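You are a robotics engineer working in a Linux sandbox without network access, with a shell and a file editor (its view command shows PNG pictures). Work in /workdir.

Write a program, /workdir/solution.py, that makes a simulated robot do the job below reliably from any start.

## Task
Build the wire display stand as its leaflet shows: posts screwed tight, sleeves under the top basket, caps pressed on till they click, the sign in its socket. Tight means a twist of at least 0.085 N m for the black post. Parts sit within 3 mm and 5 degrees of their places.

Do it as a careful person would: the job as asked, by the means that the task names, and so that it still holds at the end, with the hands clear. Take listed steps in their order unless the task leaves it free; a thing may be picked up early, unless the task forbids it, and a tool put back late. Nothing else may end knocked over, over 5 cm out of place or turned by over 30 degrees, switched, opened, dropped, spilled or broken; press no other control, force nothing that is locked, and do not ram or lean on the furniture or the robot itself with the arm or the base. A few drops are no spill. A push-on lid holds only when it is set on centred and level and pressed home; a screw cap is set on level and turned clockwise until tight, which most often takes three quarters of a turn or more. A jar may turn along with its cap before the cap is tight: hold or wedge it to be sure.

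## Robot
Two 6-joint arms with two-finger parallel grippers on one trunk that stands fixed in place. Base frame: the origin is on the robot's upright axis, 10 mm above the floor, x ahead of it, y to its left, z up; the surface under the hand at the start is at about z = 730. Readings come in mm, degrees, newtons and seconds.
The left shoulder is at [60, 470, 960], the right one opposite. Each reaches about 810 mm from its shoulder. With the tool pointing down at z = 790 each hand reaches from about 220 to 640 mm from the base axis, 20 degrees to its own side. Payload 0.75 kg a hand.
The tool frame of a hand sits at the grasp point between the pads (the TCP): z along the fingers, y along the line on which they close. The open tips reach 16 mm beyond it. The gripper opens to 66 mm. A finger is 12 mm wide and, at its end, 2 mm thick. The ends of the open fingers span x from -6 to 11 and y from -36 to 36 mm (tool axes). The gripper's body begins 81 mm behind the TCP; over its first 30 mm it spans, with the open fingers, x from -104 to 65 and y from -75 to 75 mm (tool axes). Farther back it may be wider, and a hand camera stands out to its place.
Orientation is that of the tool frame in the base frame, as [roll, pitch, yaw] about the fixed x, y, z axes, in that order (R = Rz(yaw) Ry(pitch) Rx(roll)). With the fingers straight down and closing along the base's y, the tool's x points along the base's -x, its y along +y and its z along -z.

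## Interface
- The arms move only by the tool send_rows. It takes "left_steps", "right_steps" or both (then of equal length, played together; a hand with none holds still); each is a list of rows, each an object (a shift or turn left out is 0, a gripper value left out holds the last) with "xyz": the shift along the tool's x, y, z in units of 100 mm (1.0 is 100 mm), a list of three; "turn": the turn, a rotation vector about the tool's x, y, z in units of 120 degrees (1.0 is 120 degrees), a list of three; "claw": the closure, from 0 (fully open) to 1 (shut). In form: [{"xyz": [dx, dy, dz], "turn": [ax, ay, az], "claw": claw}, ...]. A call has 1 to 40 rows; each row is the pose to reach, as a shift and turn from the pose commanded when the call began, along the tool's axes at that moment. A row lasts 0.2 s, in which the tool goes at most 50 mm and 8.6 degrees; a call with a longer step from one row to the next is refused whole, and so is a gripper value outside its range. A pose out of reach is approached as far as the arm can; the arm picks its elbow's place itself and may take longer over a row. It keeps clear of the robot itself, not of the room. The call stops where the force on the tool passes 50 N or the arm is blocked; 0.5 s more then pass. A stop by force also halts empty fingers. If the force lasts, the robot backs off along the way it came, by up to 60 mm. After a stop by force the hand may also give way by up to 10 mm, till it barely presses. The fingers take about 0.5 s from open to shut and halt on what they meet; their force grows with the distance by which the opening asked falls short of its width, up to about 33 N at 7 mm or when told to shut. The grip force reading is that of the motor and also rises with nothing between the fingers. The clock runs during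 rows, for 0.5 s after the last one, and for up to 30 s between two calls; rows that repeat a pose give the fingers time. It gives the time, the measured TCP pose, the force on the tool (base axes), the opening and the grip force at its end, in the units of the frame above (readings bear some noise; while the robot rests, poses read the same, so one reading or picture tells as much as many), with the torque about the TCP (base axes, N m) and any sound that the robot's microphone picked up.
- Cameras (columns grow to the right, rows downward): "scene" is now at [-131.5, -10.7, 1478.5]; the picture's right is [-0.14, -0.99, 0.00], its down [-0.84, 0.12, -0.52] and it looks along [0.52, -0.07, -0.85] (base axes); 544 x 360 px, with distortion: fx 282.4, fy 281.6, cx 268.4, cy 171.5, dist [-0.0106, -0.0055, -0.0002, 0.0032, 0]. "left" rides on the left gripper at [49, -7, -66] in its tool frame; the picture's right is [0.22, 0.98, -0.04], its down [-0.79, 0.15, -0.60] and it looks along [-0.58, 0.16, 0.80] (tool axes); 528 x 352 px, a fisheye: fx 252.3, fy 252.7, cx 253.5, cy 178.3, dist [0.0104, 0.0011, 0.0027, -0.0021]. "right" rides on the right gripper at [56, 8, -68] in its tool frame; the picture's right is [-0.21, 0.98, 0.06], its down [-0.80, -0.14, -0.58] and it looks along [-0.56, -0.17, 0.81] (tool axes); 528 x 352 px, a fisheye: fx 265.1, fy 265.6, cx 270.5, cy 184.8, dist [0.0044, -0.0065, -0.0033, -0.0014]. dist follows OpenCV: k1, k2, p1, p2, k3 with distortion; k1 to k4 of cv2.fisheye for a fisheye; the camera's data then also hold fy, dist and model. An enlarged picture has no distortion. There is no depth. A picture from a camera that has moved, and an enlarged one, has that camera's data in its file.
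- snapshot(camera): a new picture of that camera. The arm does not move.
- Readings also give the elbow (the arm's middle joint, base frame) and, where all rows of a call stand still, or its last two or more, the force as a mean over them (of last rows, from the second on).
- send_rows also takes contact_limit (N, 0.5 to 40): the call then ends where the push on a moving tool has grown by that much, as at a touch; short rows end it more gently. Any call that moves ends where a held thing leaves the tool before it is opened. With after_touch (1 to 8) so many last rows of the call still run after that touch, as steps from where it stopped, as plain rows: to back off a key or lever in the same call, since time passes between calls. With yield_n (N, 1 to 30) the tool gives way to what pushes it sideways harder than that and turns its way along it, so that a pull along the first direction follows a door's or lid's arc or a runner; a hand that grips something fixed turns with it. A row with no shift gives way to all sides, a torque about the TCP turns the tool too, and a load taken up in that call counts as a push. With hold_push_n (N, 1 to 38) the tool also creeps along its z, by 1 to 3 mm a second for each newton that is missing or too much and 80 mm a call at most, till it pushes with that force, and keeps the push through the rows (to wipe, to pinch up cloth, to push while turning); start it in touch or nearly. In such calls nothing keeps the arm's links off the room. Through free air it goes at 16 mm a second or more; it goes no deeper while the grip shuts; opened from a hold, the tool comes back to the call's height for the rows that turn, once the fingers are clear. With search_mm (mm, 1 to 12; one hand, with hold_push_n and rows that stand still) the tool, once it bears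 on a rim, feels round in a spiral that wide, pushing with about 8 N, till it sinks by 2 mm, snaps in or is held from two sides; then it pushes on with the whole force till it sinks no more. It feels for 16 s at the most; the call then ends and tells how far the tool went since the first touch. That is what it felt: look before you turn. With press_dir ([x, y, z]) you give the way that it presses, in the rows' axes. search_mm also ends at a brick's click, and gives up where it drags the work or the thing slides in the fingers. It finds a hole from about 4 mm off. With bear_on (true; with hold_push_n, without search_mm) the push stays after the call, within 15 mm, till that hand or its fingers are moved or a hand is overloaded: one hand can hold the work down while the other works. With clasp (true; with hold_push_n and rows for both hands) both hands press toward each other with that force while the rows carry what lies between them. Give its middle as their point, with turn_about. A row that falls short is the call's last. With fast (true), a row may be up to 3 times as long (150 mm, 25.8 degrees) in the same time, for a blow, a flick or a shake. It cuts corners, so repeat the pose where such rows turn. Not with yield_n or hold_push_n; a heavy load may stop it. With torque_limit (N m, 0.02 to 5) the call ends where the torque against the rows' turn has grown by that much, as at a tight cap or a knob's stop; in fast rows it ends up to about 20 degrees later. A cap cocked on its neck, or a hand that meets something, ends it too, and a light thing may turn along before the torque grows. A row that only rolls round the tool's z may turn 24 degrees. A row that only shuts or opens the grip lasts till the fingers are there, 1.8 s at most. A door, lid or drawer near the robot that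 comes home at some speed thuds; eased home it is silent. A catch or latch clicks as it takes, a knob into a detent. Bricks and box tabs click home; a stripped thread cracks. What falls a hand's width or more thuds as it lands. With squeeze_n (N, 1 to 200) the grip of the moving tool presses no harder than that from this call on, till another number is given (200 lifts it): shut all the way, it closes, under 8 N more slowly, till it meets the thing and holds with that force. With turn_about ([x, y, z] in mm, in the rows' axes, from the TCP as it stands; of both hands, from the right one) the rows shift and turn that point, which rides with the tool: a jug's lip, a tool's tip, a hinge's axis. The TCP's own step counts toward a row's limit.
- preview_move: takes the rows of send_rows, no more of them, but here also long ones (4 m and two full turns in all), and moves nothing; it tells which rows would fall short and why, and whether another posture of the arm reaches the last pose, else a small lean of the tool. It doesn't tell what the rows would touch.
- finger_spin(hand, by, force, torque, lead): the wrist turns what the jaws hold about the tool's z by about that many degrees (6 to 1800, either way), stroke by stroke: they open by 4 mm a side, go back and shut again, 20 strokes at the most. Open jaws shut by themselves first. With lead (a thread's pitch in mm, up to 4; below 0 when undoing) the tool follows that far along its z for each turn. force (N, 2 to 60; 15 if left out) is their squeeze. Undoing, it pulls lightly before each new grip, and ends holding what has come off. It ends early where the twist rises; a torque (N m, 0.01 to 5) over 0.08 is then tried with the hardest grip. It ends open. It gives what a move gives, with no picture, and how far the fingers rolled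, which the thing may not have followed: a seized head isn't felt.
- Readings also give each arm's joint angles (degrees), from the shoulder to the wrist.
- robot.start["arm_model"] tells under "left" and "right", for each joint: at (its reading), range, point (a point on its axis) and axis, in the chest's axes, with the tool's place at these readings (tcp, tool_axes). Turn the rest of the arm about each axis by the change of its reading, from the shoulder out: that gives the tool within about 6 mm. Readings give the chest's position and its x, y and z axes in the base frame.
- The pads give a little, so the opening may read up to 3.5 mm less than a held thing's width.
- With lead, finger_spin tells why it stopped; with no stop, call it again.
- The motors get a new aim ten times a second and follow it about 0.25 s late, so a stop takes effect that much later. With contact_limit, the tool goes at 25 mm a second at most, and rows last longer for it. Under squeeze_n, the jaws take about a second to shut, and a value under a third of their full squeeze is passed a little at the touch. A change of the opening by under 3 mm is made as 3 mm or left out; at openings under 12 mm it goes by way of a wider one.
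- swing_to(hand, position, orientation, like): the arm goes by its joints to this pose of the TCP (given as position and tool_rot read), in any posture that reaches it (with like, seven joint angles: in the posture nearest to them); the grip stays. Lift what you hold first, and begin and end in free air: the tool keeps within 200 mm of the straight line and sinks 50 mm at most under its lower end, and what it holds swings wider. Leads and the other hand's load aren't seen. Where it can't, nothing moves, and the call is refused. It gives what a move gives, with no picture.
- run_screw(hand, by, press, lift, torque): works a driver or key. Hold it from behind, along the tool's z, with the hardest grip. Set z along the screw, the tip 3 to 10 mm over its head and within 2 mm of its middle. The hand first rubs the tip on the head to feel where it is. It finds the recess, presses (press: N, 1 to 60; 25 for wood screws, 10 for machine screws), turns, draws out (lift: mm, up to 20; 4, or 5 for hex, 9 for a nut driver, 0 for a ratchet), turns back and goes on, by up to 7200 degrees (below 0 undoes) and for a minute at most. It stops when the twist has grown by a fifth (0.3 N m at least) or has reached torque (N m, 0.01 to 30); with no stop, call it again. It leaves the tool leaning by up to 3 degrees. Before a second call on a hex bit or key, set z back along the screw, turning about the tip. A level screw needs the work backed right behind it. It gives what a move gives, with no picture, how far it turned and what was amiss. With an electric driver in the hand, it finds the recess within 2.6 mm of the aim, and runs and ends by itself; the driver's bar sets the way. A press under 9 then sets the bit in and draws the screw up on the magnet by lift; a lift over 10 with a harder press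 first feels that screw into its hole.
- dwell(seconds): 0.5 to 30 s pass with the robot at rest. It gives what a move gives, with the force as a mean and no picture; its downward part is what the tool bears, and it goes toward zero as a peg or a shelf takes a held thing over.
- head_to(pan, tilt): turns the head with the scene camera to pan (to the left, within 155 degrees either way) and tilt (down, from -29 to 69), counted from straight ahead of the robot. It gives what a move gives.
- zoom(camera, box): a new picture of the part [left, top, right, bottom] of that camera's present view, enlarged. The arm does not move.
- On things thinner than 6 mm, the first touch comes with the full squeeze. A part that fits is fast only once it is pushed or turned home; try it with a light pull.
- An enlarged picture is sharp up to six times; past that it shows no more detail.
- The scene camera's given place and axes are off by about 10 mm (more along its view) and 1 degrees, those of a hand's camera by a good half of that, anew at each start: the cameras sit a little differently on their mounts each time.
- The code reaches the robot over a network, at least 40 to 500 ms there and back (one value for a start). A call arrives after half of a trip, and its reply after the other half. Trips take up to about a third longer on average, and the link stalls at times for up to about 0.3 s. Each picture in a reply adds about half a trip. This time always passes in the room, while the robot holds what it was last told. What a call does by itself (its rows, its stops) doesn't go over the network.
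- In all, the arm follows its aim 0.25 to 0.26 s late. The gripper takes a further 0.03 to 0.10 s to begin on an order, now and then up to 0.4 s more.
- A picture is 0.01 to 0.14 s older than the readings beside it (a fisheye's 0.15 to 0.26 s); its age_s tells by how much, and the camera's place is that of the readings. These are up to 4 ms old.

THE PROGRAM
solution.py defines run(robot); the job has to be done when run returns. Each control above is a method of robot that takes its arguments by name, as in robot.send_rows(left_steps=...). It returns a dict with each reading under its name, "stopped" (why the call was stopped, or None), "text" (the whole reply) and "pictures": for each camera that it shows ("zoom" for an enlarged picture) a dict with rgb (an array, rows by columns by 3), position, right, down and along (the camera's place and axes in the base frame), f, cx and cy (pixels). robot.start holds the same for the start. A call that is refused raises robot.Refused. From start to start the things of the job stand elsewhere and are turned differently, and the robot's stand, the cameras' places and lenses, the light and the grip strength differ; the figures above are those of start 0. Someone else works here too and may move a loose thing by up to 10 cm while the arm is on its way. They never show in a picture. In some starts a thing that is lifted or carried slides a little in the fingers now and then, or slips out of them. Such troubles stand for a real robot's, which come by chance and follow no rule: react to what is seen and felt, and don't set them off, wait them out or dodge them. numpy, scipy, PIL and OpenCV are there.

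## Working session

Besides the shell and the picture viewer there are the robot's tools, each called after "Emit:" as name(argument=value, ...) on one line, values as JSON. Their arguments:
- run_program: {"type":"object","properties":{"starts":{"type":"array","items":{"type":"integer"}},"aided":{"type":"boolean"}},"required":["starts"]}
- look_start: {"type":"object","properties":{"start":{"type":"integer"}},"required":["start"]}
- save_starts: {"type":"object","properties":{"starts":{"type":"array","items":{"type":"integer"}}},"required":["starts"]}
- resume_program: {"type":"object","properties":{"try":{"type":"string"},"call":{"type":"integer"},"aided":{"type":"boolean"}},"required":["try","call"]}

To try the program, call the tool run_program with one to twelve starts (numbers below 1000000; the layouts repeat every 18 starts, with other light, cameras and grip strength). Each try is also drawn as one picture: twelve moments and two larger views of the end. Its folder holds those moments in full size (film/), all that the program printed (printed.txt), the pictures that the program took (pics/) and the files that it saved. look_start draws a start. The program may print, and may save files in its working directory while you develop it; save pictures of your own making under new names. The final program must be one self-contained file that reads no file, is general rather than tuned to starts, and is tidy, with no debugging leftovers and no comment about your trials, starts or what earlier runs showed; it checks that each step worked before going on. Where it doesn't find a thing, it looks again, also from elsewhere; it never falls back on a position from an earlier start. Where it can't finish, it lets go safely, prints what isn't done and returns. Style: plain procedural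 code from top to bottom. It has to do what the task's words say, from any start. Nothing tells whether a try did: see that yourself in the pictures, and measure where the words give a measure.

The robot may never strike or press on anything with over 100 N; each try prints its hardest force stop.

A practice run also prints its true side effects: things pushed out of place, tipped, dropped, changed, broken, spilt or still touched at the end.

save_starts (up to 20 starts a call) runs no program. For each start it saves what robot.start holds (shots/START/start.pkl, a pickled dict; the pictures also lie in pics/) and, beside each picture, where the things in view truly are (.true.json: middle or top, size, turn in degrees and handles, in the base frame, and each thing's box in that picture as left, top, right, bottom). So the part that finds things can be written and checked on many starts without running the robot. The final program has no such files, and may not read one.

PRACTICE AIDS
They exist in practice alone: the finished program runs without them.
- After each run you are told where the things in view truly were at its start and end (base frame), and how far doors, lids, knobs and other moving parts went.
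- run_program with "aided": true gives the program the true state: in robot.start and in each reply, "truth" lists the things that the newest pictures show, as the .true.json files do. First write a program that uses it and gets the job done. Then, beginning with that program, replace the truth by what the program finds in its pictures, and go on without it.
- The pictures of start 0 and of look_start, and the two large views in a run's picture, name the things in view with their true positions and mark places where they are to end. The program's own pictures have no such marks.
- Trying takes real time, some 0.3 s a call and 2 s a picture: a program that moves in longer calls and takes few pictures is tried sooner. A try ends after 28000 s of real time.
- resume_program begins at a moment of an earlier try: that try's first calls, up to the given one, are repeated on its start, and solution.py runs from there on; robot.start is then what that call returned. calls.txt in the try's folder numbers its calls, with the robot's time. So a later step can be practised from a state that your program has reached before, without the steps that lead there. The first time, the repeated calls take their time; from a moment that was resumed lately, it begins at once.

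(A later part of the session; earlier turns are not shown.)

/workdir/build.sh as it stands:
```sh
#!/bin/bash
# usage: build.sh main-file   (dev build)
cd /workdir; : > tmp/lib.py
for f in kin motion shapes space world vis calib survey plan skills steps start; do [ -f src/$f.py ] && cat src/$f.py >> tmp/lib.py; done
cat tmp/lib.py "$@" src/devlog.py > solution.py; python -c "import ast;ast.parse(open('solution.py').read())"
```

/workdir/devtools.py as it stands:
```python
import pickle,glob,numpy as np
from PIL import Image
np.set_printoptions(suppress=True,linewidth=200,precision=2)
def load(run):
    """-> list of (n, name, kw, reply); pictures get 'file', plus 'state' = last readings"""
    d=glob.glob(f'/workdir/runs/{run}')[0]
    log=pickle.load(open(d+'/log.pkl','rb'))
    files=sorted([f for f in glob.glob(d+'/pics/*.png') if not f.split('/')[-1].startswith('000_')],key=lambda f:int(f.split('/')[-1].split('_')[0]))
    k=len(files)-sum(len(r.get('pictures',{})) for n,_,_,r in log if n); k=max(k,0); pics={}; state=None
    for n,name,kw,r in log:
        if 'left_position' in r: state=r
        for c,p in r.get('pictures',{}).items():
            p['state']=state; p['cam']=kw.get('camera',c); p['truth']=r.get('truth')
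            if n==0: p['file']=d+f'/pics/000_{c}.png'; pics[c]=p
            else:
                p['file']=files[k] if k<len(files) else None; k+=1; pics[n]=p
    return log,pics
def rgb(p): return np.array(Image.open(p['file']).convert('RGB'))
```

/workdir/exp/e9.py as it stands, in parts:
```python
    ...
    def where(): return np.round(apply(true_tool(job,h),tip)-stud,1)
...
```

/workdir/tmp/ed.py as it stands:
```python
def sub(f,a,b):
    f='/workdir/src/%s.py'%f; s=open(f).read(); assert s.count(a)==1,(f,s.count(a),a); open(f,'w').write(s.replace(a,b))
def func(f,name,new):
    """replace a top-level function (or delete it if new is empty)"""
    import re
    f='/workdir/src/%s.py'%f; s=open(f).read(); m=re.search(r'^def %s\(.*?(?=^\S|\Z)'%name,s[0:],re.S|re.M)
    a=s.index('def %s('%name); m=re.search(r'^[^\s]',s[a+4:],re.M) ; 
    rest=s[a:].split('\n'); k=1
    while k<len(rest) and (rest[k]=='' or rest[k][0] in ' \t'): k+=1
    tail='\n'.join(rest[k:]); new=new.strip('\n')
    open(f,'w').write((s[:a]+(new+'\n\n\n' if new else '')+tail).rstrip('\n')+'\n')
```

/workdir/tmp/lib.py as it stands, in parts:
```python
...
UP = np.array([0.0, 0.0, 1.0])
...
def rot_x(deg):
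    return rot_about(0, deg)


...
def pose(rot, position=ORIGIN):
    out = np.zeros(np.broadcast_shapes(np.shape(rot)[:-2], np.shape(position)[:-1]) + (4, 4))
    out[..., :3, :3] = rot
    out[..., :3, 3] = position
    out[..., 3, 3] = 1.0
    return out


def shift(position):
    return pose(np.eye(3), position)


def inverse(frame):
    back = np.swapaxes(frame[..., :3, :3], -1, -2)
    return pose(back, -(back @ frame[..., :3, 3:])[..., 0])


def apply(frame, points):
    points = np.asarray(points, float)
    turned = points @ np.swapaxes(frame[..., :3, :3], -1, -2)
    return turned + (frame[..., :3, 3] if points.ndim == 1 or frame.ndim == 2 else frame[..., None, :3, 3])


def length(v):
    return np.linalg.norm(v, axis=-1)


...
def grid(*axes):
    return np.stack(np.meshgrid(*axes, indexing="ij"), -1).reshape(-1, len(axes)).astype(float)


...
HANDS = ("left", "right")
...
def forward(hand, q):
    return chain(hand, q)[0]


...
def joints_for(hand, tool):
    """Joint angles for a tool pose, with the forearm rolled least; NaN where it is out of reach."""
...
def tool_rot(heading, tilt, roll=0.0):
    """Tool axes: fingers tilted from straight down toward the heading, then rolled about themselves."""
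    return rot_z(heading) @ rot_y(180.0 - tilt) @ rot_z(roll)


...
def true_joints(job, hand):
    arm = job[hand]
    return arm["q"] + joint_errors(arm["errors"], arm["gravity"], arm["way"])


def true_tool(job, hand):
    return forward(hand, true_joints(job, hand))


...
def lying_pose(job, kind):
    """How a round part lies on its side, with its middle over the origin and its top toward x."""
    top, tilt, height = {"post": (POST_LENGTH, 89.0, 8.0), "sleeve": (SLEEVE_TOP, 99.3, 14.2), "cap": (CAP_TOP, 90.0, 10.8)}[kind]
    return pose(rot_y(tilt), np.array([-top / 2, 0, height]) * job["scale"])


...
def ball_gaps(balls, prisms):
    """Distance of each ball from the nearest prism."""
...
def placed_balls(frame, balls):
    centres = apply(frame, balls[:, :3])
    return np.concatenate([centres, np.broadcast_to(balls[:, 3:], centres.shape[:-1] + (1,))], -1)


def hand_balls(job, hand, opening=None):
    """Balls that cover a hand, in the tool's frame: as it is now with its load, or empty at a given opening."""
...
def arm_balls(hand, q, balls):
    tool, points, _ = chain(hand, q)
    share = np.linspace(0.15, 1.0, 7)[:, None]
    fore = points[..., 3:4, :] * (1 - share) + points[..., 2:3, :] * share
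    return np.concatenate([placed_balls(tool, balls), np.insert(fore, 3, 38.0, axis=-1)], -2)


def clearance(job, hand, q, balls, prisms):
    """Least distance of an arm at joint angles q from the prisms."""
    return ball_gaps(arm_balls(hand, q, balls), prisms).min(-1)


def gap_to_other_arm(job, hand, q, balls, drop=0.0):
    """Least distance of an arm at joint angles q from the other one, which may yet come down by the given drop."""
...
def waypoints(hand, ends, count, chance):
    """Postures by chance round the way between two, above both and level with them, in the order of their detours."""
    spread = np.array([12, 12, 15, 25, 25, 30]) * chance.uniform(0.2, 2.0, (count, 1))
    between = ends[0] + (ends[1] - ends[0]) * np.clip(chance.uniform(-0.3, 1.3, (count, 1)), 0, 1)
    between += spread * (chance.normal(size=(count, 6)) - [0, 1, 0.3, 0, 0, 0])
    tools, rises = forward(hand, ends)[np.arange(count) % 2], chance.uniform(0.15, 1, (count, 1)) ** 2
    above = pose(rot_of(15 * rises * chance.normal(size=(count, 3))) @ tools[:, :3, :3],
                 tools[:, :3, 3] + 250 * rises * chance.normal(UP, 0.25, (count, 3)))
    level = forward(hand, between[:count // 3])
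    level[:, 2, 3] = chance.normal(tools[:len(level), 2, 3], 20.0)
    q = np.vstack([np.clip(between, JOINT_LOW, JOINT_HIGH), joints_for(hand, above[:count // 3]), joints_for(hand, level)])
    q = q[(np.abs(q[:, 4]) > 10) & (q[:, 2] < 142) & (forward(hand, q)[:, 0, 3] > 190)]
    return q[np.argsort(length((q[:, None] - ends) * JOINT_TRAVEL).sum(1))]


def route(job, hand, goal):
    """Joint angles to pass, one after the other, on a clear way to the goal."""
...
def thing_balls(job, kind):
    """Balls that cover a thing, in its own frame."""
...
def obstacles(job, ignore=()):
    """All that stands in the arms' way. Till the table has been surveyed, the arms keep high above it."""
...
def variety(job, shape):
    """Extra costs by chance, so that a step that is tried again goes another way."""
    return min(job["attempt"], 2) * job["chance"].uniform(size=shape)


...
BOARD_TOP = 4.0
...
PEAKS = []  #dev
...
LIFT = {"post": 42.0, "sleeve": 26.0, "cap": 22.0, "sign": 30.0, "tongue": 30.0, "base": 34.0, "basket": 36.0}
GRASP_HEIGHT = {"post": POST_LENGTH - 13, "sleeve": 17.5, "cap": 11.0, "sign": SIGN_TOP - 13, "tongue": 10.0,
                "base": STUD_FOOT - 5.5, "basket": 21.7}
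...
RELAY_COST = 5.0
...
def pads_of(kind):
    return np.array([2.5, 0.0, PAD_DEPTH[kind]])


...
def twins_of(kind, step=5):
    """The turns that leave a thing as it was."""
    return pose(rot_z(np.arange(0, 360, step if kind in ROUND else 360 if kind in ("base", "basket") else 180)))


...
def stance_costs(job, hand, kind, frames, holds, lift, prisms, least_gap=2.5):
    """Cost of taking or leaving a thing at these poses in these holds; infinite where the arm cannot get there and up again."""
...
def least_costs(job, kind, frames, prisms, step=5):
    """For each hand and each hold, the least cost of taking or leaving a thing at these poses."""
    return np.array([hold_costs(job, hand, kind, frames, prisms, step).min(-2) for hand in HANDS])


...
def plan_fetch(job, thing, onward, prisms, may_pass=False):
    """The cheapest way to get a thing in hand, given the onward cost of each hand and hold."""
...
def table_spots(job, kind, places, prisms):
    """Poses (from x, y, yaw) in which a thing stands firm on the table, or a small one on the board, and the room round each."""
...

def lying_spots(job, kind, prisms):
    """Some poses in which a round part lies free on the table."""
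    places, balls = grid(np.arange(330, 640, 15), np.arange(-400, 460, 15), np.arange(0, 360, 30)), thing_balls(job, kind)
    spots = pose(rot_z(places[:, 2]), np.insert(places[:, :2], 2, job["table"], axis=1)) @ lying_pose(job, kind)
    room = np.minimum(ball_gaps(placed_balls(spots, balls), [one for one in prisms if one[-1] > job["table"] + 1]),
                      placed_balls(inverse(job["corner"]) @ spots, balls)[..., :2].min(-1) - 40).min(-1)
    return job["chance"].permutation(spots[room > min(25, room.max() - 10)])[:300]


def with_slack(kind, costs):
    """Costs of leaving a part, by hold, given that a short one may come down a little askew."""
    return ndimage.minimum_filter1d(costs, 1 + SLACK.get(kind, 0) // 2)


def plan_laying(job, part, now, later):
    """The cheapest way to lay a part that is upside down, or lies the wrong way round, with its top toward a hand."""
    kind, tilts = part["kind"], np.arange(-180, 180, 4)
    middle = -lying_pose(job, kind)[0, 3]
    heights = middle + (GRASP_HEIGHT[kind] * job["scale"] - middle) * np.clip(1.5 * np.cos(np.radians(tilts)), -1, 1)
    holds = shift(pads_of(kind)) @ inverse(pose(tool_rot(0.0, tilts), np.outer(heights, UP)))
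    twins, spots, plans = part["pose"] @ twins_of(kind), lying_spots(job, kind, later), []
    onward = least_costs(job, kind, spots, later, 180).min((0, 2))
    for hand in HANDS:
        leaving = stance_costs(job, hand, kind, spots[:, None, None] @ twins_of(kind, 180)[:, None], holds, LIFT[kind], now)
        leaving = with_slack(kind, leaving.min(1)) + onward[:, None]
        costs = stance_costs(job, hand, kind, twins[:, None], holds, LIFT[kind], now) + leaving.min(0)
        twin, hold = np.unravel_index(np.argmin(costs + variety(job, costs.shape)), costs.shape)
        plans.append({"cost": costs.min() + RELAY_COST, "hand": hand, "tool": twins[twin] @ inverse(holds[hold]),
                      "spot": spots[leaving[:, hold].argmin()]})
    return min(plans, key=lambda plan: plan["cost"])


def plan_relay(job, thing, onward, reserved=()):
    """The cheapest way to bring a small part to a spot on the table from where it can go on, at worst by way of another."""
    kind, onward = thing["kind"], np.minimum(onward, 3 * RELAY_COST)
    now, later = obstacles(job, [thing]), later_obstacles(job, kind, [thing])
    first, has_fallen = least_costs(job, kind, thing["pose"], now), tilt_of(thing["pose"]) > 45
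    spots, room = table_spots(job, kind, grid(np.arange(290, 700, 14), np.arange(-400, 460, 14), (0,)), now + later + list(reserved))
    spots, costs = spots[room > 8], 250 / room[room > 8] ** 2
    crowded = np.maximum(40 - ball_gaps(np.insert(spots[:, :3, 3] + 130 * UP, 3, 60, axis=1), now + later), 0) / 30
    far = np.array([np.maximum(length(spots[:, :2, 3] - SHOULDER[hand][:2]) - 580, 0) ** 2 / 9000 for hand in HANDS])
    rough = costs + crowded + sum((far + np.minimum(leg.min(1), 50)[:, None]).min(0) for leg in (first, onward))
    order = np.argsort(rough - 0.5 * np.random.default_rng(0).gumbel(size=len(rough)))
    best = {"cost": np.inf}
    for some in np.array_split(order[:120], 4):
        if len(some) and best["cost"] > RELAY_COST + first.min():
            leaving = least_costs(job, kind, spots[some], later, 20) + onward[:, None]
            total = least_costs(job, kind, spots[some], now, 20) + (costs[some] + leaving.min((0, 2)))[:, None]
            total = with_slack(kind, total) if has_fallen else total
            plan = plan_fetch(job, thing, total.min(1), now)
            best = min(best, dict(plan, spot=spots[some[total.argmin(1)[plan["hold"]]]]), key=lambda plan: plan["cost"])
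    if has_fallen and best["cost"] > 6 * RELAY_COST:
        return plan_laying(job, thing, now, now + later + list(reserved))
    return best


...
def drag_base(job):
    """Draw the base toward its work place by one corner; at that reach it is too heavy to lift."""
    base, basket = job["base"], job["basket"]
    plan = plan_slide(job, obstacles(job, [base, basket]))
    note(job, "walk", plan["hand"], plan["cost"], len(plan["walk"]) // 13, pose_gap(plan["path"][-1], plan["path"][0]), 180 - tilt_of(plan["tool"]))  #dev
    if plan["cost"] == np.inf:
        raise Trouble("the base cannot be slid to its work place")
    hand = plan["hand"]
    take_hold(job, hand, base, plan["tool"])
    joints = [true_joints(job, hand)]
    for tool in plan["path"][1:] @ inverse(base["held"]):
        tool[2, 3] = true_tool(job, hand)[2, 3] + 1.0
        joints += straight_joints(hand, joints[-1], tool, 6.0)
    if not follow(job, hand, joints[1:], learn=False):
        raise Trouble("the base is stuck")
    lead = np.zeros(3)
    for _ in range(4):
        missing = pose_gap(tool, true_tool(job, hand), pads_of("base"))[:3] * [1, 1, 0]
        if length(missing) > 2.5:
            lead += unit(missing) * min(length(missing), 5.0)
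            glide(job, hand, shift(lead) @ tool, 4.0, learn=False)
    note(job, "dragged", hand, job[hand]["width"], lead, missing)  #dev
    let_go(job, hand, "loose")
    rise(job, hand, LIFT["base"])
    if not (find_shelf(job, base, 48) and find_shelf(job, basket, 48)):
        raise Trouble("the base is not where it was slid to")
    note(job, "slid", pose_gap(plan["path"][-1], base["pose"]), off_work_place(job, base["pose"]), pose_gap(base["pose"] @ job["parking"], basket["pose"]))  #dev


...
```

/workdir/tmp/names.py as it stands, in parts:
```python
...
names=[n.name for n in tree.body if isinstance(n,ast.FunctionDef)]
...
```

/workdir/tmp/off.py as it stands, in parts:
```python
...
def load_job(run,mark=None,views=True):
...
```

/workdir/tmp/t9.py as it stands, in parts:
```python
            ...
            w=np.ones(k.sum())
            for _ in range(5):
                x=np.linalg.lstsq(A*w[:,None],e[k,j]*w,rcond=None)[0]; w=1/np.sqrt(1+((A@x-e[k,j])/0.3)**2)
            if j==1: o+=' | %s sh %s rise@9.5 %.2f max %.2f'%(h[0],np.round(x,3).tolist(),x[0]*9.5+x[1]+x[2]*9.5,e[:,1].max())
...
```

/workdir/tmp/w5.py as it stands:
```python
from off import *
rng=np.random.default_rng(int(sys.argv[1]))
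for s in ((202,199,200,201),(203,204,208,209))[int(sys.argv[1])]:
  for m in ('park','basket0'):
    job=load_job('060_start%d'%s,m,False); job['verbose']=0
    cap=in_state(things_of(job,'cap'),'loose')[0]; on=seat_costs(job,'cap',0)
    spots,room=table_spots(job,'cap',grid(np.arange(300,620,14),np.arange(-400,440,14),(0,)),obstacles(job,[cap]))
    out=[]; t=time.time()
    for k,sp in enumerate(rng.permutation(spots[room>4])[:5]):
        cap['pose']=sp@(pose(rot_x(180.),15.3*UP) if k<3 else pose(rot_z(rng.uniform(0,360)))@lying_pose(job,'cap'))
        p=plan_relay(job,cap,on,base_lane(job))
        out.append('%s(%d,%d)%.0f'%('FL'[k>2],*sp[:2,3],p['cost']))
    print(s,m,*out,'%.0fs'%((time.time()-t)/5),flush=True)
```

```bash
cd /workdir/tmp && cat > w1.py <<'EOF'
from off import *
lib.mark=lambda *a:None
class R: n=0
for run,m in (('060_start199','route-1410'),('059_start201','route-120')):
    job=load_job(run,m,False); hand,goal=job['goal']; job['robot']=R
    out=[]; t=time.time()
    for seed in range(16):
        job['chance']=np.random.default_rng(seed)
        try: r=route(job,hand,goal); out.append(len(r)); last=r
        except Trouble: out.append(0)
    print(run,m,out,'%.1f s'%((time.time()-t)/16))
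EOF
timeout 200 python w1.py; cat > e1.py <<'EOF'
from ed import *
sub('space','''                 tools[:, :3, 3] + 250 * rises * chance.normal(UP, 0.25, (count, 3)))''','''                 tools[:, :3, 3] + 250 * rises * chance.normal(np.where(chance.random((count, 1)) < 0.65, UP, -tools[:, :3, 2]), 0.25))''')
sub('space','above[:count // 3]','above[:count // 2]')
sub('space','above both and level with them','above or behind both and level with them')
func('plan','lying_spots','''
def lying_spots(job, kind, prisms):
    """Some poses in which a round part lies free on the table, those with more room first."""
    places, balls = grid(np.arange(310, 640, 14), np.arange(-400, 460, 14), np.arange(0, 360, 30)), thing_balls(job, kind)
    spots = table_spots(job, kind, places, prisms)[0] @ lying_pose(job, kind)
    prisms = [one for one in prisms if one[-1] > job["table"] + 1 + BOARD_TOP * (kind != "post")]
    room = np.minimum(ball_gaps(placed_balls(spots, balls), prisms),
                      placed_balls(inverse(job["corner"]) @ spots, balls)[..., :2].min(-1) - 20).min(-1)
    spots, room = spots[room > 8], room[room > 8]
    return spots[np.argsort(job["chance"].random(len(room)) / np.minimum(room, 30) ** 2)[:300]]
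''')
func('plan','plan_laying','''
def plan_laying(job, part, now, later):
    """The cheapest way to lay a part that is upside down, or lies the wrong way round, with its top toward a hand.

    Where the hand has no room to turn it over, it is first carried elsewhere as it is.
    """
    def costs_at(frames, step):
        twins = frames[..., None, None, :, :] @ twins_of(kind, step)[:, None]
        return np.array([stance_costs(job, hand, kind, twins, holds, LIFT[kind], now) for hand in HANDS])

    kind, tilts = part["kind"], np.arange(-180, 180, 4)
    middle = -lying_pose(job, kind)[0, 3]
    heights = middle + (GRASP_HEIGHT[kind] * job["scale"] - middle) * np.clip(1.5 * np.cos(np.radians(tilts)), -1, 1)
    holds = shift(pads_of(kind)) @ inverse(pose(tool_rot(0.0, tilts), np.outer(heights, UP)))
    lying = lying_spots(job, kind, later)
    upturned = lying[:60] @ inverse(lying_pose(job, kind)) @ pose(rot_x(180.0), 2 * middle * UP)
    onward = np.minimum(least_costs(job, kind, lying, later, 180).min((0, 2)), 8 * RELAY_COST)
    laying = with_slack(kind, costs_at(lying, 180).min(2)) + onward[:, None]
    carrying = costs_at(upturned, 30).min(2)
    carrying += (carrying + laying.min(1, keepdims=True)).min((0, 2))[:, None] + RELAY_COST
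    leaving = np.concatenate([laying, carrying], 1)
    costs = costs_at(part["pose"], 5) + leaving.min(1, keepdims=True)
    side, twin, hold = np.unravel_index(np.argmin(costs + variety(job, costs.shape)), costs.shape)
    return {"cost": costs.min() + RELAY_COST, "hand": HANDS[side], "tool": part["pose"] @ twins_of(kind)[twin] @ inverse(holds[hold]),
            "spot": np.vstack([lying, upturned])[leaving[side, :, hold].argmin()]}
''')
sub('plan','''    onward = np.minimum(least_costs(job, kind, lying, later, 180).min((0, 2)), 8 * RELAY_COST)
    laying = with_slack(kind, costs_at(lying, 180).min(2)) + onward[:, None]
''','''    laying = with_slack(kind, costs_at(lying, 180).min(2)) + least_costs(job, kind, lying, later, 180).min((0, 2))[:, None]
''')
sub('plan','''        return plan_laying(job, thing, now, now + later + list(reserved))
    return best''','''        best = min(best, plan_laying(job, thing, now, now + later + list(reserved)), key=lambda plan: plan["cost"])
    return best''')
EOF
python e1.py; ../build.sh; timeout 200 python w1.py; (timeout 300 python w5.py 0 > w4a.txt 2>&1 &  timeout 300 python w5.py 1 > w4b.txt 2>&1; wait); cat w4a.txt w4b.txt
```

```text
060_start199 route-1410 [4, 4, 4, 4, 0, 6, 5, 0, 3, 5, 4, 4, 5, 4, 0, 4] 9.8 s
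059_start201 route-120 [3, 4, 2, 4, 2, 3, 2, 4, 3, 4, 4, 4, 3, 4, 3, 4] 0.7 s
202 park F(300,-218)11 F(440,-78)12 F(538,216)17 L(300,76)8 L(300,258)6 5s
202 basket0 F(398,-232)11 F(608,314)21 F(608,300)17 L(482,-204)7 L(608,-316)16 1s
199 park F(538,-134)12 F(356,132)13 F(482,188)15 L(496,-120)9 L(496,398)8 6s
199 basket0 F(482,-8)inf F(510,-260)15 F(384,202)16 L(566,-106)inf L(608,-8)38 2s
200 park F(412,286)11 F(426,272)11 F(440,384)11 L(580,272)11 L(468,-78)6 5s
200 basket0 F(454,384)15 F(468,-106)13 F(356,174)13 L(608,286)inf L(454,-92)6 3s
201 park F(440,300)14 F(482,-232)13 F(356,230)11 L(454,188)24 L(538,342)inf 6s
201 basket0 F(356,370)12 F(524,6)14 F(594,-246)inf L(468,-120)9 L(594,-120)9 4s
203 park F(356,202)11 F(412,174)12 F(454,-120)12 L(384,-148)8 L(496,132)7 6s
203 basket0 F(342,-134)12 F(398,202)13 F(328,-176)11 L(594,342)7 L(356,-106)20 2s
204 park F(426,76)12 F(356,-232)12 F(370,216)12 L(538,-246)8 L(384,188)9 5s
204 basket0 F(608,300)16 F(538,-162)12 F(468,384)19 L(552,6)11 L(454,202)10 1s
208 park F(356,314)11 F(328,342)12 F(468,-92)13 L(384,258)7 L(454,-232)31 6s
208 basket0 F(524,-302)14 F(384,286)11 F(524,-50)inf L(510,-78)10 L(482,90)inf 2s
209 park F(496,-316)12 F(328,174)11 F(454,370)12 L(412,328)9 L(482,-176)6 5s
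209 basket0 F(328,6)15 F(496,-92)19 F(342,-260)12 L(440,-120)7 L(538,-106)8 3s
```

```bash
cd /workdir/tmp && timeout 560 python -u w1.py
```

```text
060_start199 route-1410 [0, 0, 0, 0, 4, 0, 0, 5, 5, 5, 0, 4, 5, 5, 4, 5] 13.6 s
059_start201 route-120 [3, 2, 2, 3, 2, 3, 3, 2, 3, 2, 3, 3, 4, 2, 3, 4] 0.8 s
```

```bash
cd /workdir/tmp && cat > w6.py <<'EOF'
from off import *
job=load_job('060_start199','route-1410',False); hand,goal=job['goal']
b=hand_balls(job,hand); P=obstacles(job); T=forward(hand,goal); print(T[:3]); print(true_tool(job,'right')[:3])
for d in (UP,-T[:3,2],[0,1,0],[-1,0,0],[1,0,0],[-.7,.7,0]):
    q=joints_for(hand,shift(np.outer((10,20,40,80,120),d))@T); print(np.array(d),gap_to_other_arm(job,hand,q,b),clearance(job,hand,q,b,P))
mine=arm_balls(hand,goal,b); oth=arm_balls('right',true_joints(job,'right'),hand_balls(job,'right'))
g=length(mine[:,None,:3]-oth[:,:3])-mine[:,None,3]-oth[:,3]
for k in np.argsort(g,axis=None)[:4]:
    i,j=np.unravel_index(k,g.shape); print(g[i,j],apply(inverse(T),mine[i,:3]),apply(inverse(true_tool(job,'right')),oth[j,:3]))
EOF
python w6.py; sed -n '/MARK cap2/,$p' ../runs/060_start199/notes.txt | grep -v '  fit' | cut -c1-150
```

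```text
[[  0.48   0.5    0.72 234.03]
 [  0.27  -0.87   0.42 -21.36]
 [  0.83  -0.01  -0.56 957.05]]
[[ -0.86  -0.5    0.12 303.97]
 [ -0.5    0.87   0.08  19.39]
 [ -0.14   0.01  -0.99 931.21]]
[0. 0. 1.] [ -5.41 -11.98 -13.21    nan    nan] [77.42 80.32 89.03   nan   nan]
[-0.72 -0.42  0.56] [3.48 6.11  nan  nan  nan] [81.25 86.8    nan   nan   nan]
[0 1 0] [ -1.93  -6.62 -12.75  -0.92   5.88] [75.7 75.7 75.7 75.7 75.7]
[-1  0  0] [-0.98 -0.44 11.72 46.93   nan] [75.7 75.7 75.7 75.7  nan]
[1 0 0] [ -7.12 -15.56 -25.34 -31.22    nan] [65.81 55.96 36.49  2.1    nan]
[-0.7  0.7  0. ] [-1.04 -0.67 10.83 41.32 77.27] [75.7 75.7 75.7 75.7 75.7]
10.420662741909982 [  8.   -15.05  -2.  ] [ 48.47   7.58 -61.21]
11.998088418539751 [ 63.23  -9.87 -62.4 ] [  42.    0. -110.]
12.221913827434584 [  9.   -17.05 -12.  ] [ 48.47   7.58 -61.21]
12.315935987868855 [  6.   -13.55   6.  ] [ 48.47   7.58 -61.21]
1379 MARK cap2
1390 fetch sign 0 right 17.06 8.31
1398 close in sign [0.17 0.44 0.88]
1399 grip right sign 2.60 [-0.59  0.   -0.81]
1401 MARK has-sign0
1401 pass sign 14.53
1410 MARK route-1410
1410 TROUBLE fit_part > pass_on > close_in > come_above > travel > route <run_path>.Trouble: the left arm finds no clear way
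1420 shelf base 0.65 [ 0.84 -0.23 -0.42  0.12 -0.2   0.05]
1421 pass sign 14.50
1437 close in sign [-0.86 -0.53 -0.77]
1438 grip left sign 2.60 [-1.21  0.   -0.41]
1469 probe sign 0 [-0.11  0.14  2.65] [-0.04  0.5  -4.06] [-2.   0.7  1.9]
1472 seen [-0.32  0.55 -4.22] [0.17 0.42 0.17]
1473 down [-0.57  0.94  0.52] [0.4 0.2 4.3]
1475 witness [-0.39  1.48  0.17]
1480 placed sign [1.26 0.27 0.35]
1480 MARK on-sign0
1480 MARK sign0
```

```bash
cd /workdir/tmp && cat > e1.py <<'EOF'
from ed import *
sub('space','''chance.normal(np.where(chance.random((count, 1)) < 0.65, UP, -tools[:, :3, 2]), 0.25))''','''chance.normal(UP, 0.25, (count, 3)))''')
sub('space','above[:count // 2]','above[:count // 3]')
sub('space','above or behind both and level with them','above both and level with them')
sub('steps','''    for _ in range(4):
        plan = plan_fetch(job, thing, onward''','''    for _ in range(5):
        plan = plan_fetch(job, thing, onward''')
EOF
python e1.py; cd ..; cat > final.sh <<'EOF'
#!/bin/bash
# builds the clean solution.py
cd /workdir; ./build.sh; grep -v '#dev$' tmp/lib.py > solution.py; python -c "import ast;ast.parse(open('solution.py').read())"
cd tmp; python names.py ../solution.py; grep -nE '\b(note|mark|trace)\(|PEAKS|#dev|\["n"\]|dbg' ../solution.py; wc ../solution.py; awk 'length>140' ../solution.py | wc -l
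EOF
chmod +x final.sh; ./final.sh; sed -n 1,420p solution.py
```

```text
unused local profile in lathe
unused local xs in wire_shelf
unused local ys in wire_shelf
unused local middle in box_edges
unused local half in box_edges
unused local kinds in things_of
unused local states in in_state
unused local job in clearance
unused local side in hidden_pixels
unused local own in visible_outline
unused local score in search_level
unused local distance in measure
unused local points in search_shelf
unused local lines in search_shelf
unused local frame in find_signs
unused local corner in later_obstacles
unused local job in least_costs
unused local kind in least_costs
unused local frames in least_costs
unused local prisms in least_costs
unused local step in least_costs
unused local twins in costs_at
unused local job in upright_costs
unused local base in upright_costs
unused local tops in upright_costs
unused local taken in pairings
unused local onward in pairings
unused local job in fits_of
unused local points in look
unused local frames in stance_for
unused local lift in stance_for
unused local prisms in stance_for
unused local board in uncover_parts
unused local gap in lambda
unused local text in carry_out
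unused top: ['fit_part', 'run']
dups []
1277:                blurs = (6, 5, 4, 3, 2, 1.5) if np.trace(spread[3:, 3:]) > 50 else (2.5, 1.5)
  2989  20094 158464 ../solution.py
2
"""Builds the wire display stand with two arms and their hand cameras.

Lengths are in mm and angles in degrees. A pose is a 4 x 4 matrix; most functions also take stacks of them.
"""
import cv2
import numpy as np
from scipy import ndimage
from scipy.linalg import block_diag
from scipy.optimize import linear_sum_assignment, lsq_linear
from scipy.sparse.csgraph import dijkstra
from scipy.spatial.transform import Rotation


class Trouble(Exception):
    """A step that could not be done."""


# ---------------------------------------------------------------- poses

UP = np.array([0.0, 0.0, 1.0])
ORIGIN = np.zeros(3)


def rot_about(axis, deg):
    i, j = (axis + 1) % 3, (axis + 2) % 3
    out = np.zeros(np.shape(deg) + (3, 3))
    out[..., axis, axis] = 1.0
    out[..., i, i] = out[..., j, j] = np.cos(np.radians(deg))
    out[..., j, i] = np.sin(np.radians(deg))
    out[..., i, j] = -out[..., j, i]
    return out


def rot_x(deg):
    return rot_about(0, deg)


def rot_y(deg):
    return rot_about(1, deg)


def rot_z(deg):
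    return rot_about(2, deg)


def rot_of(vector):
    return Rotation.from_rotvec(vector, degrees=True).as_matrix()


def vector_of(rot):
    return Rotation.from_matrix(rot).as_rotvec(degrees=True)


def pose(rot, position=ORIGIN):
    out = np.zeros(np.broadcast_shapes(np.shape(rot)[:-2], np.shape(position)[:-1]) + (4, 4))
    out[..., :3, :3] = rot
    out[..., :3, 3] = position
    out[..., 3, 3] = 1.0
    return out


def shift(position):
    return pose(np.eye(3), position)


def inverse(frame):
    back = np.swapaxes(frame[..., :3, :3], -1, -2)
    return pose(back, -(back @ frame[..., :3, 3:])[..., 0])


def apply(frame, points):
    points = np.asarray(points, float)
    turned = points @ np.swapaxes(frame[..., :3, :3], -1, -2)
    return turned + (frame[..., :3, 3] if points.ndim == 1 or frame.ndim == 2 else frame[..., None, :3, 3])


def length(v):
    return np.linalg.norm(v, axis=-1)


def unit(v):
    return np.asarray(v, float) / np.maximum(length(v), 1e-12)[..., None]


def wrap(deg, period=360.0):
    return (deg + period / 2) % period - period / 2


def angle_of(y, x):
    return np.degrees(np.arctan2(y, x))


def yaw_of(frame):
    return angle_of(frame[..., 1, 0], frame[..., 0, 0])


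def tilt_of(frame):
    return angle_of(length(frame[..., :2, 2]), frame[..., 2, 2])


def grid(*axes):
    return np.stack(np.meshgrid(*axes, indexing="ij"), -1).reshape(-1, len(axes)).astype(float)


def pose_gap(goal, frame, point=ORIGIN):
    """The shift of a point that rides on a frame, and the turn, that lead from the frame to the goal."""
    return np.append(apply(goal, point) - apply(frame, point), vector_of(goal[:3, :3] @ frame[:3, :3].T))


# ---------------------------------------------------------------- the arms' build

HANDS = ("left", "right")
OTHER = {"left": "right", "right": "left"}
SIDE = {"left": -1.0, "right": 1.0}
SHOULDER = {"left": np.array([60.0, 470.0, 960.0]), "right": np.array([60.0, -470.0, 960.0])}
UPPER_ARM = np.array([59.55, 0.0, 300.0])
FOREARM = 300.0
HAND_LENGTH = 199.7
JOINT_LOW = np.array([-168.0, -98.0, 22.0, -165.0, -96.0, -165.0])
JOINT_HIGH = np.array([168.0, 69.0, 170.0, 165.0, 118.0, 165.0])
TOOL_IN_LINK = rot_y(90.0)
FULL_OPENING = 66.0


def chain(hand, q):
    """Tool pose, a point on each joint's axis, and the axes, for joint angles q."""
    s = SIDE[hand]
    waist = rot_z(s * q[..., 0])
    elbow = SHOULDER[hand] + waist @ rot_y(q[..., 1]) @ UPPER_ARM
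    fore = waist @ rot_y(q[..., 1] + q[..., 2] - 90.0)
    wrist = elbow + FOREARM * fore[..., 0]
    rolled = fore @ rot_x(s * q[..., 3])
    link = rolled @ rot_y(q[..., 4]) @ rot_x(s * q[..., 5])
    shoulder = np.broadcast_to(SHOULDER[hand], elbow.shape)
    points = np.stack([shoulder, shoulder, elbow, wrist, wrist, wrist], -2)
    axes = np.stack([s * waist[..., 2], waist[..., 1], waist[..., 1],
                     s * fore[..., 0], rolled[..., 1], s * link[..., 0]], -2)
    return pose(link @ TOOL_IN_LINK, wrist + HAND_LENGTH * link[..., 0]), points, axes


def forward(hand, q):
    return chain(hand, q)[0]


def jacobian(hand, q, point=ORIGIN):
    """Tool pose, and the shift of a point on the tool and its turn for one degree of each joint."""
    tool, points, axes = chain(hand, q)
    return tool, np.vstack([np.radians(np.cross(axes, apply(tool, point) - points)).T, axes.T])


def joints_for(hand, tool):
    """Joint angles for a tool pose, with the forearm rolled least; NaN where it is out of reach."""
    s = SIDE[hand]
    wrist = tool[..., :3, 3] - HAND_LENGTH * tool[..., :3, 2] - SHOULDER[hand]
    upper, span, crook = length(UPPER_ARM), length(wrist), angle_of(UPPER_ARM[0], UPPER_ARM[2])
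    raised = np.arccos(np.clip((upper ** 2 + span ** 2 - FOREARM ** 2) / (2 * upper * span), -1, 1))
    bent = np.arccos(np.clip((span ** 2 - upper ** 2 - FOREARM ** 2) / (2 * upper * FOREARM), -1, 1))
    yaw = angle_of(wrist[..., 1], wrist[..., 0])
    q1 = angle_of(length(wrist[..., :2]), wrist[..., 2]) - np.degrees(raised) - crook
    q2 = np.degrees(bent) + crook
    link = rot_y(90.0 - q1 - q2) @ rot_z(-yaw) @ tool[..., :3, :3] @ TOOL_IN_LINK.T
    q3 = wrap(angle_of(link[..., 1, 0], -link[..., 2, 0]), 180.0)
    link = rot_x(-q3) @ link
    q4 = angle_of(-link[..., 2, 0], link[..., 0, 0])
    q5 = angle_of(-link[..., 1, 2], link[..., 1, 1])
    q = np.stack([s * yaw, q1, q2, s * q3, q4, s * q5], -1)
    return np.where(np.all((q >= JOINT_LOW) & (q <= JOINT_HIGH), -1, keepdims=True), q, np.nan)


def solve_near(hand, goal, q, point=ORIGIN):
    """Joint angles close to q that bring a point of the tool to its place at the goal pose, or as near as their ranges allow."""
    weight = np.array([1, 1, 1, 3, 3, 3.0])
    start, low, high = q, np.minimum(JOINT_LOW - 2, q), np.maximum(JOINT_HIGH + 2, q)
    for _ in range(12):
        tool, slopes = jacobian(hand, q, point)
        step = lsq_linear(np.vstack([slopes * weight[:, None], 0.15 * np.eye(6)]),
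                          np.append(pose_gap(goal, tool, point) * weight, 0.15 * (start - q)), (low - q, high - q), "bvls").x
        q = q + step / max(1.0, np.abs(step).max() / 15)
        if np.abs(step).max() < 0.005:
            break
    return q


def tool_rot(heading, tilt, roll=0.0):
    """Tool axes: fingers tilted from straight down toward the heading, then rolled about themselves."""
    return rot_z(heading) @ rot_y(180.0 - tilt) @ rot_z(roll)


def bearing(hand, point):
    return angle_of(point[..., 1] - SHOULDER[hand][1], point[..., 0] - SHOULDER[hand][0])


# ---------------------------------------------------------------- reading and moving the arms

WEIGHT = {"base": 0.0, "basket": 0.38, "post": 0.03, "sleeve": 0.0, "cap": 0.0, "sign": 0.0, "tongue": 0.0}
SHOULDER_STRENGTH = 11.3        # N m of gravity against which a shoulder still rises


def gravity_torques(hand, q, kg=0.0, centre=ORIGIN):
    """What each joint bears of the arm's weight and of a load, whose centre is given in the tool's frame."""
    tool, points, axes = chain(hand, q)
    shoulder, elbow, wrist = (points[..., k, :] for k in (1, 2, 3))
    masses = ((0.8, 0.35 * shoulder + 0.65 * elbow, 2), (0.75, (elbow + wrist) / 2, 3),
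              (0.8, apply(tool, [-15.0, 0.0, -115.0]), 6), (kg, (tool @ shift(centre))[..., :3, 3], 6))
    return sum(-9.81e-3 * kg * np.cross(axes, place[..., None, :] - points)[..., 2] * (np.arange(6) < joints)
               for kg, place, joints in masses)


def burden(job, hand, q):
    load = job[hand]["load"]
    if load:
        return gravity_torques(hand, q, WEIGHT[load["kind"]], load["held"][:3, 3])
    return gravity_torques(hand, q, -job[hand].get("push", 0.0) / 9.81)


def note_readings(job, reply):
    """Keep both arms' readings; the pose reading sharpens the coarser joint readings."""
    for hand in HANDS:
        arm = job[hand]
        read = pose(Rotation.from_euler("xyz", reply[hand + "_tool_rot"], degrees=True).as_matrix(),
                    reply[hand + "_position"])
        q = np.delete(np.array(reply[hand + "_joint angles"], float), 2)
        tool, slopes = jacobian(hand, q)
        weight = np.array([1, 1, 1, 2, 2, 2.0])
        q += np.linalg.lstsq(np.vstack([slopes * weight[:, None], 2 * np.eye(6)]),
                             np.append(pose_gap(read, tool) * weight, np.zeros(6)), rcond=None)[0]
        arm["way"] = np.clip(arm["way"] + (q - arm.get("q", q)) / 0.25, -1, 1)
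        arm.update(q=q, read=read, width=reply[hand + "_width"], gravity=burden(job, hand, q),
                   force=np.array(reply[hand + "_wrist_force"]), torque=np.array(reply[hand + "_ft_torque"]))
    job.update(still=False, heard=job.get("heard", "") + str(reply.get("heard") or ""))
    return reply


def rest(job):
    """Let the arms come to rest, so that readings and pictures agree."""
    if not job["still"]:
        note_readings(job, job["robot"].dwell(seconds=0.5))
        job["still"] = True


def joint_errors(errors, gravity, way):
    """By how much the joints truly differ from their readings: offset, give under load, and play."""
    return errors[:6] + errors[6:12] * gravity + errors[12:18] * way


def true_joints(job, hand):
    arm = job[hand]
    return arm["q"] + joint_errors(arm["errors"], arm["gravity"], arm["way"])


def true_tool(job, hand):
    return forward(hand, true_joints(job, hand))


def command_for(job, hand, q, way):
    """The command that leaves the soft joints truly at q when they arrive going this way (0: staying)."""
    arm, gravity = job[hand], burden(job, hand, q)
    sag = np.array([0, 0.155, 0.125, 0.75, 0.42, 0]) * gravity + arm["sag"]
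    friction = np.array([0.11, 0.34 + 0.068 * abs(gravity[1]), 0.3 + 0.055 * abs(gravity[2]), 0.12, 0.22, 0.22]) + arm["friction"]
    friction[2] -= np.interp(q[2], (25, 35, 55), (0.45, 0.2, 0.0))      # a stretched elbow is shaken loose by the aim's jitter
    return q - joint_errors(arm["errors"], gravity, np.where(way, way, arm["way"])) - sag + way * friction


def swing_to_command(job, hand, command):
    goal = forward(hand, command)
    reply = note_readings(job, job["robot"].swing_to(
        hand=hand, position=goal[:3, 3].tolist(), like=np.insert(command, 2, 0.0).tolist(),
        orientation=Rotation.from_matrix(goal[:3, :3]).as_euler("xyz", degrees=True).tolist()))
    job[hand]["aim"] = command_for(job, hand, true_joints(job, hand), np.zeros(6)) if reply["stopped"] else command
    return reply


def play(job, hand, commands, opening=None, **options):
    """Send joint commands as rows. Tells whether all of them were played."""
    arm = job[hand]
    filled, last = [], arm["aim"]
    for q in commands:
        gap = pose_gap(forward(hand, q), forward(hand, last))
        turn_limit = 23.0 if np.array_equal(q[:5], arm["aim"][:5]) and np.array_equal(q[:5], last[:5]) else 7.5
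        count = int(max(1, np.ceil(length(gap[:3]) / 42), np.ceil(length(gap[3:]) / turn_limit),
                        np.ceil(np.abs(q - last).max() / 23)))
        filled += list(np.linspace(last, q, count + 1)[1:])
        last = q
    for first in range(0, len(filled), 40):
        batch = np.array(filled[first:first + 40])
        rows = [{"xyz": (step[:3, 3] / 100).tolist(), "turn": (vector_of(step[:3, :3]) / 120).tolist()}
                for step in inverse(forward(hand, arm["aim"])) @ forward(hand, batch)]
        if opening is not None:
            rows[0]["claw"] = float(np.clip(1 - opening / FULL_OPENING, 0, 1))
        reply = note_readings(job, job["robot"].send_rows(**{hand + "_steps": rows}, **options))
        arm["aim"] = batch[-1]
        if reply["stopped"]:
            arm["aim"] = command_for(job, hand, true_joints(job, hand), np.zeros(6))
            return False
    return True


def follow(job, hand, path, learn=True, **options):
    """Lead the true joints along a path, allowing for sag and friction, and learn from where they end."""
    arm = job[hand]
    last, commands = true_joints(job, hand), []
    for q in path:
        way = np.sign(q - last) * (np.abs(q - last) > 0.02)
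        commands.append(command_for(job, hand, q, way))
        last = q
    done = play(job, hand, commands, **options)
    if done and learn and abs(arm["force"][2]) < 12:
        miss = np.clip(true_joints(job, hand) - last, -0.8, 0.8) * [1, 1, 1, abs(last[4]) > 25, 1, 0]
        arm["sag"] = np.clip(arm["sag"] + 0.35 * miss, -1.5, 1.5)
        arm["friction"] = np.clip(arm["friction"] - 0.15 * miss * way, -0.1, 0.3)
    return done


def straight_joints(hand, q, goal, step, point=ORIGIN):
    """Joint angles along the straight way from q to the goal pose."""
    first = forward(hand, q)
    gap = pose_gap(goal, first)
    path = [q]
    for share in np.linspace(0, 1, int(max(length(gap[:3]) / step, length(gap[3:]) / 4.0)) + 2)[1:]:
        between = pose(rot_of(gap[3:] * share) @ first[:3, :3], first[:3, 3] + gap[:3] * share)
        path.append(solve_near(hand, between, path[-1], point))
    return path[1:]


def glide(job, hand, goal, step=10.0, point=ORIGIN, **options):
    """Move the true tool along a straight line, step mm a row."""
    return follow(job, hand, straight_joints(hand, true_joints(job, hand), goal, step, point), **options)


def nudge(job, hand, wanted, point=ORIGIN, lever=0.0, learn=True, rows=1):
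    """Shift and turn the tool a little, by as few joints as will do it, since each joint that moves adds its error.

    The shift is that of the given point of the tool; a degree of turn counts as lever millimetres.
    """
    q = true_joints(job, hand)
    weight = np.append([1.0, 1.0, 0.3], lever * np.array([0.3, 0.3, 1.0]))
    slopes = jacobian(hand, q, point)[1] * weight[:, None]
    choices = []
    for used in grid(*[(0, 1)] * 6):
        step = np.linalg.lstsq(np.vstack([slopes * used, 0.4 * np.eye(6)]), np.append(wanted * weight, np.zeros(6)), rcond=None)[0]
        cost = length(slopes @ step - wanted * weight) ** 2 + used @ [0.12, 0.1, 0.2, 0.6, 0.2, 0.1] + 0.4 * step @ step
        choices.append((cost, step))
    return follow(job, hand, np.linspace(q, q + min(choices, key=lambda choice: choice[0])[1], rows + 1)[1:], learn)


def settle(job, hand, goal, point=ORIGIN, within=0.8, height=1.5, tries=8, lever=0.0):
    """Creep till a point of the tool stands where the goal pose puts it. Returns what is still missing."""
    for attempt in range(tries + 1):
        gap = pose_gap(goal, true_tool(job, hand), point)
        miss = max(np.hypot(length(gap[:2]), lever * gap[5]) / within, (abs(gap[2]) + lever * length(gap[3:5]) / 2) / height)
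        aligned = length(gap[3:]) < 1.2 or attempt > 1
        if attempt == tries or job[hand]["force"][2] > 15 or (miss < max(1, attempt / 2.5) and aligned):
            return gap[:3]
        if aligned and length(gap[:3]) < 6:
            nudge(job, hand, gap, point, lever)
        else:
            glide(job, hand, goal, 6.0, point)


def swing(job, hand, q, halvings=3):
    """Go by the joints to the true angles q."""
    start = true_joints(job, hand)
    job[hand]["sag"] *= 0.5
    try:
        reply = swing_to_command(job, hand, command_for(job, hand, q, np.sign(np.round(q - start))))
    except job["robot"].Refused as refusal:
        if not halvings:
            raise Trouble("the %s arm cannot swing: %s" % (hand, refusal))
        swing(job, hand, (start + q) / 2, halvings - 1)
        swing(job, hand, q, halvings - 1)
        return
    if reply["stopped"]:
        raise Trouble("the %s arm was stopped on its way: %s" % (hand, reply["stopped"]))


def travel(job, hand, goal):
    """Bring an arm to true joint angles by a clear way; slowly with the basket, or while the shoulder rises under strain."""
    load = job[hand]["load"]
    for q in route(job, hand, goal):
        start = true_joints(job, hand)
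        path = np.linspace(start, q, 3 + int(np.abs((q - start) / [2, 2, 2, 5, 4, 6]).max()))[1:]
        slow = (burden(job, hand, path)[:, 1] > 8.5) & (q[1] < start[1] - 5) | bool(load and load["kind"] == "basket")
        if slow.any() and not follow(job, hand, path[:np.flatnonzero(slow)[-1] + 1]):
            raise Trouble("the %s arm was stopped on its way" % hand)
        swing(job, hand, q)
    rest(job)


def set_grip(job, hand, opening):
    """Open or shut the fingers, with the joints held midway in their friction so that the hand stays where it is."""
    job[hand]["asked"] = opening
    play(job, hand, [command_for(job, hand, true_joints(job, hand), np.zeros(6))], opening, squeeze_n=200)
    return job[hand]["width"]


# ---------------------------------------------------------------- the kit's shapes, at full size

WANTED = {"sign": 1, "post": 4, "sleeve": 4, "cap": 4}
ROUND = ("post", "sleeve", "cap")
CORNERS = np.array([[110.0, 60.0, 0.0], [-110.0, 60.0, 0.0], [-110.0, -60.0, 0.0], [110.0, -60.0, 0.0]])
SHELF_HEIGHT = 17.7
WIRE_PITCH = 18.5
STUD_FOOT = 58.0
STUD_TOP = 67.0
POST_LENGTH = 150.0
RING_TOP = 98.0
FLANGE = 3.1
SLEEVE_TOP = 26.0
CAP_TOP = 16.0
TONGUE = 10.0
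PLATE_FOOT = 26.0
BAND_FOOT = 57.6
SIGN_TOP = 76.0
SOCKET = np.array([0.0, 67.6, 23.6])


def rod(start, end, radius, end_radius=None):
    return [*start, *end, radius, radius if end_radius is None else end_radius]
```

```bash
cd /workdir && wc -l solution.py && python -c "import ast;ast.parse(open('solution.py').read())" && grep -n "#dev\|open(\|pickle\|truth" solution.py | head; ls runs | tail -3
```

```text
2989 solution.py
060_start207
060_start208
060_start209
```

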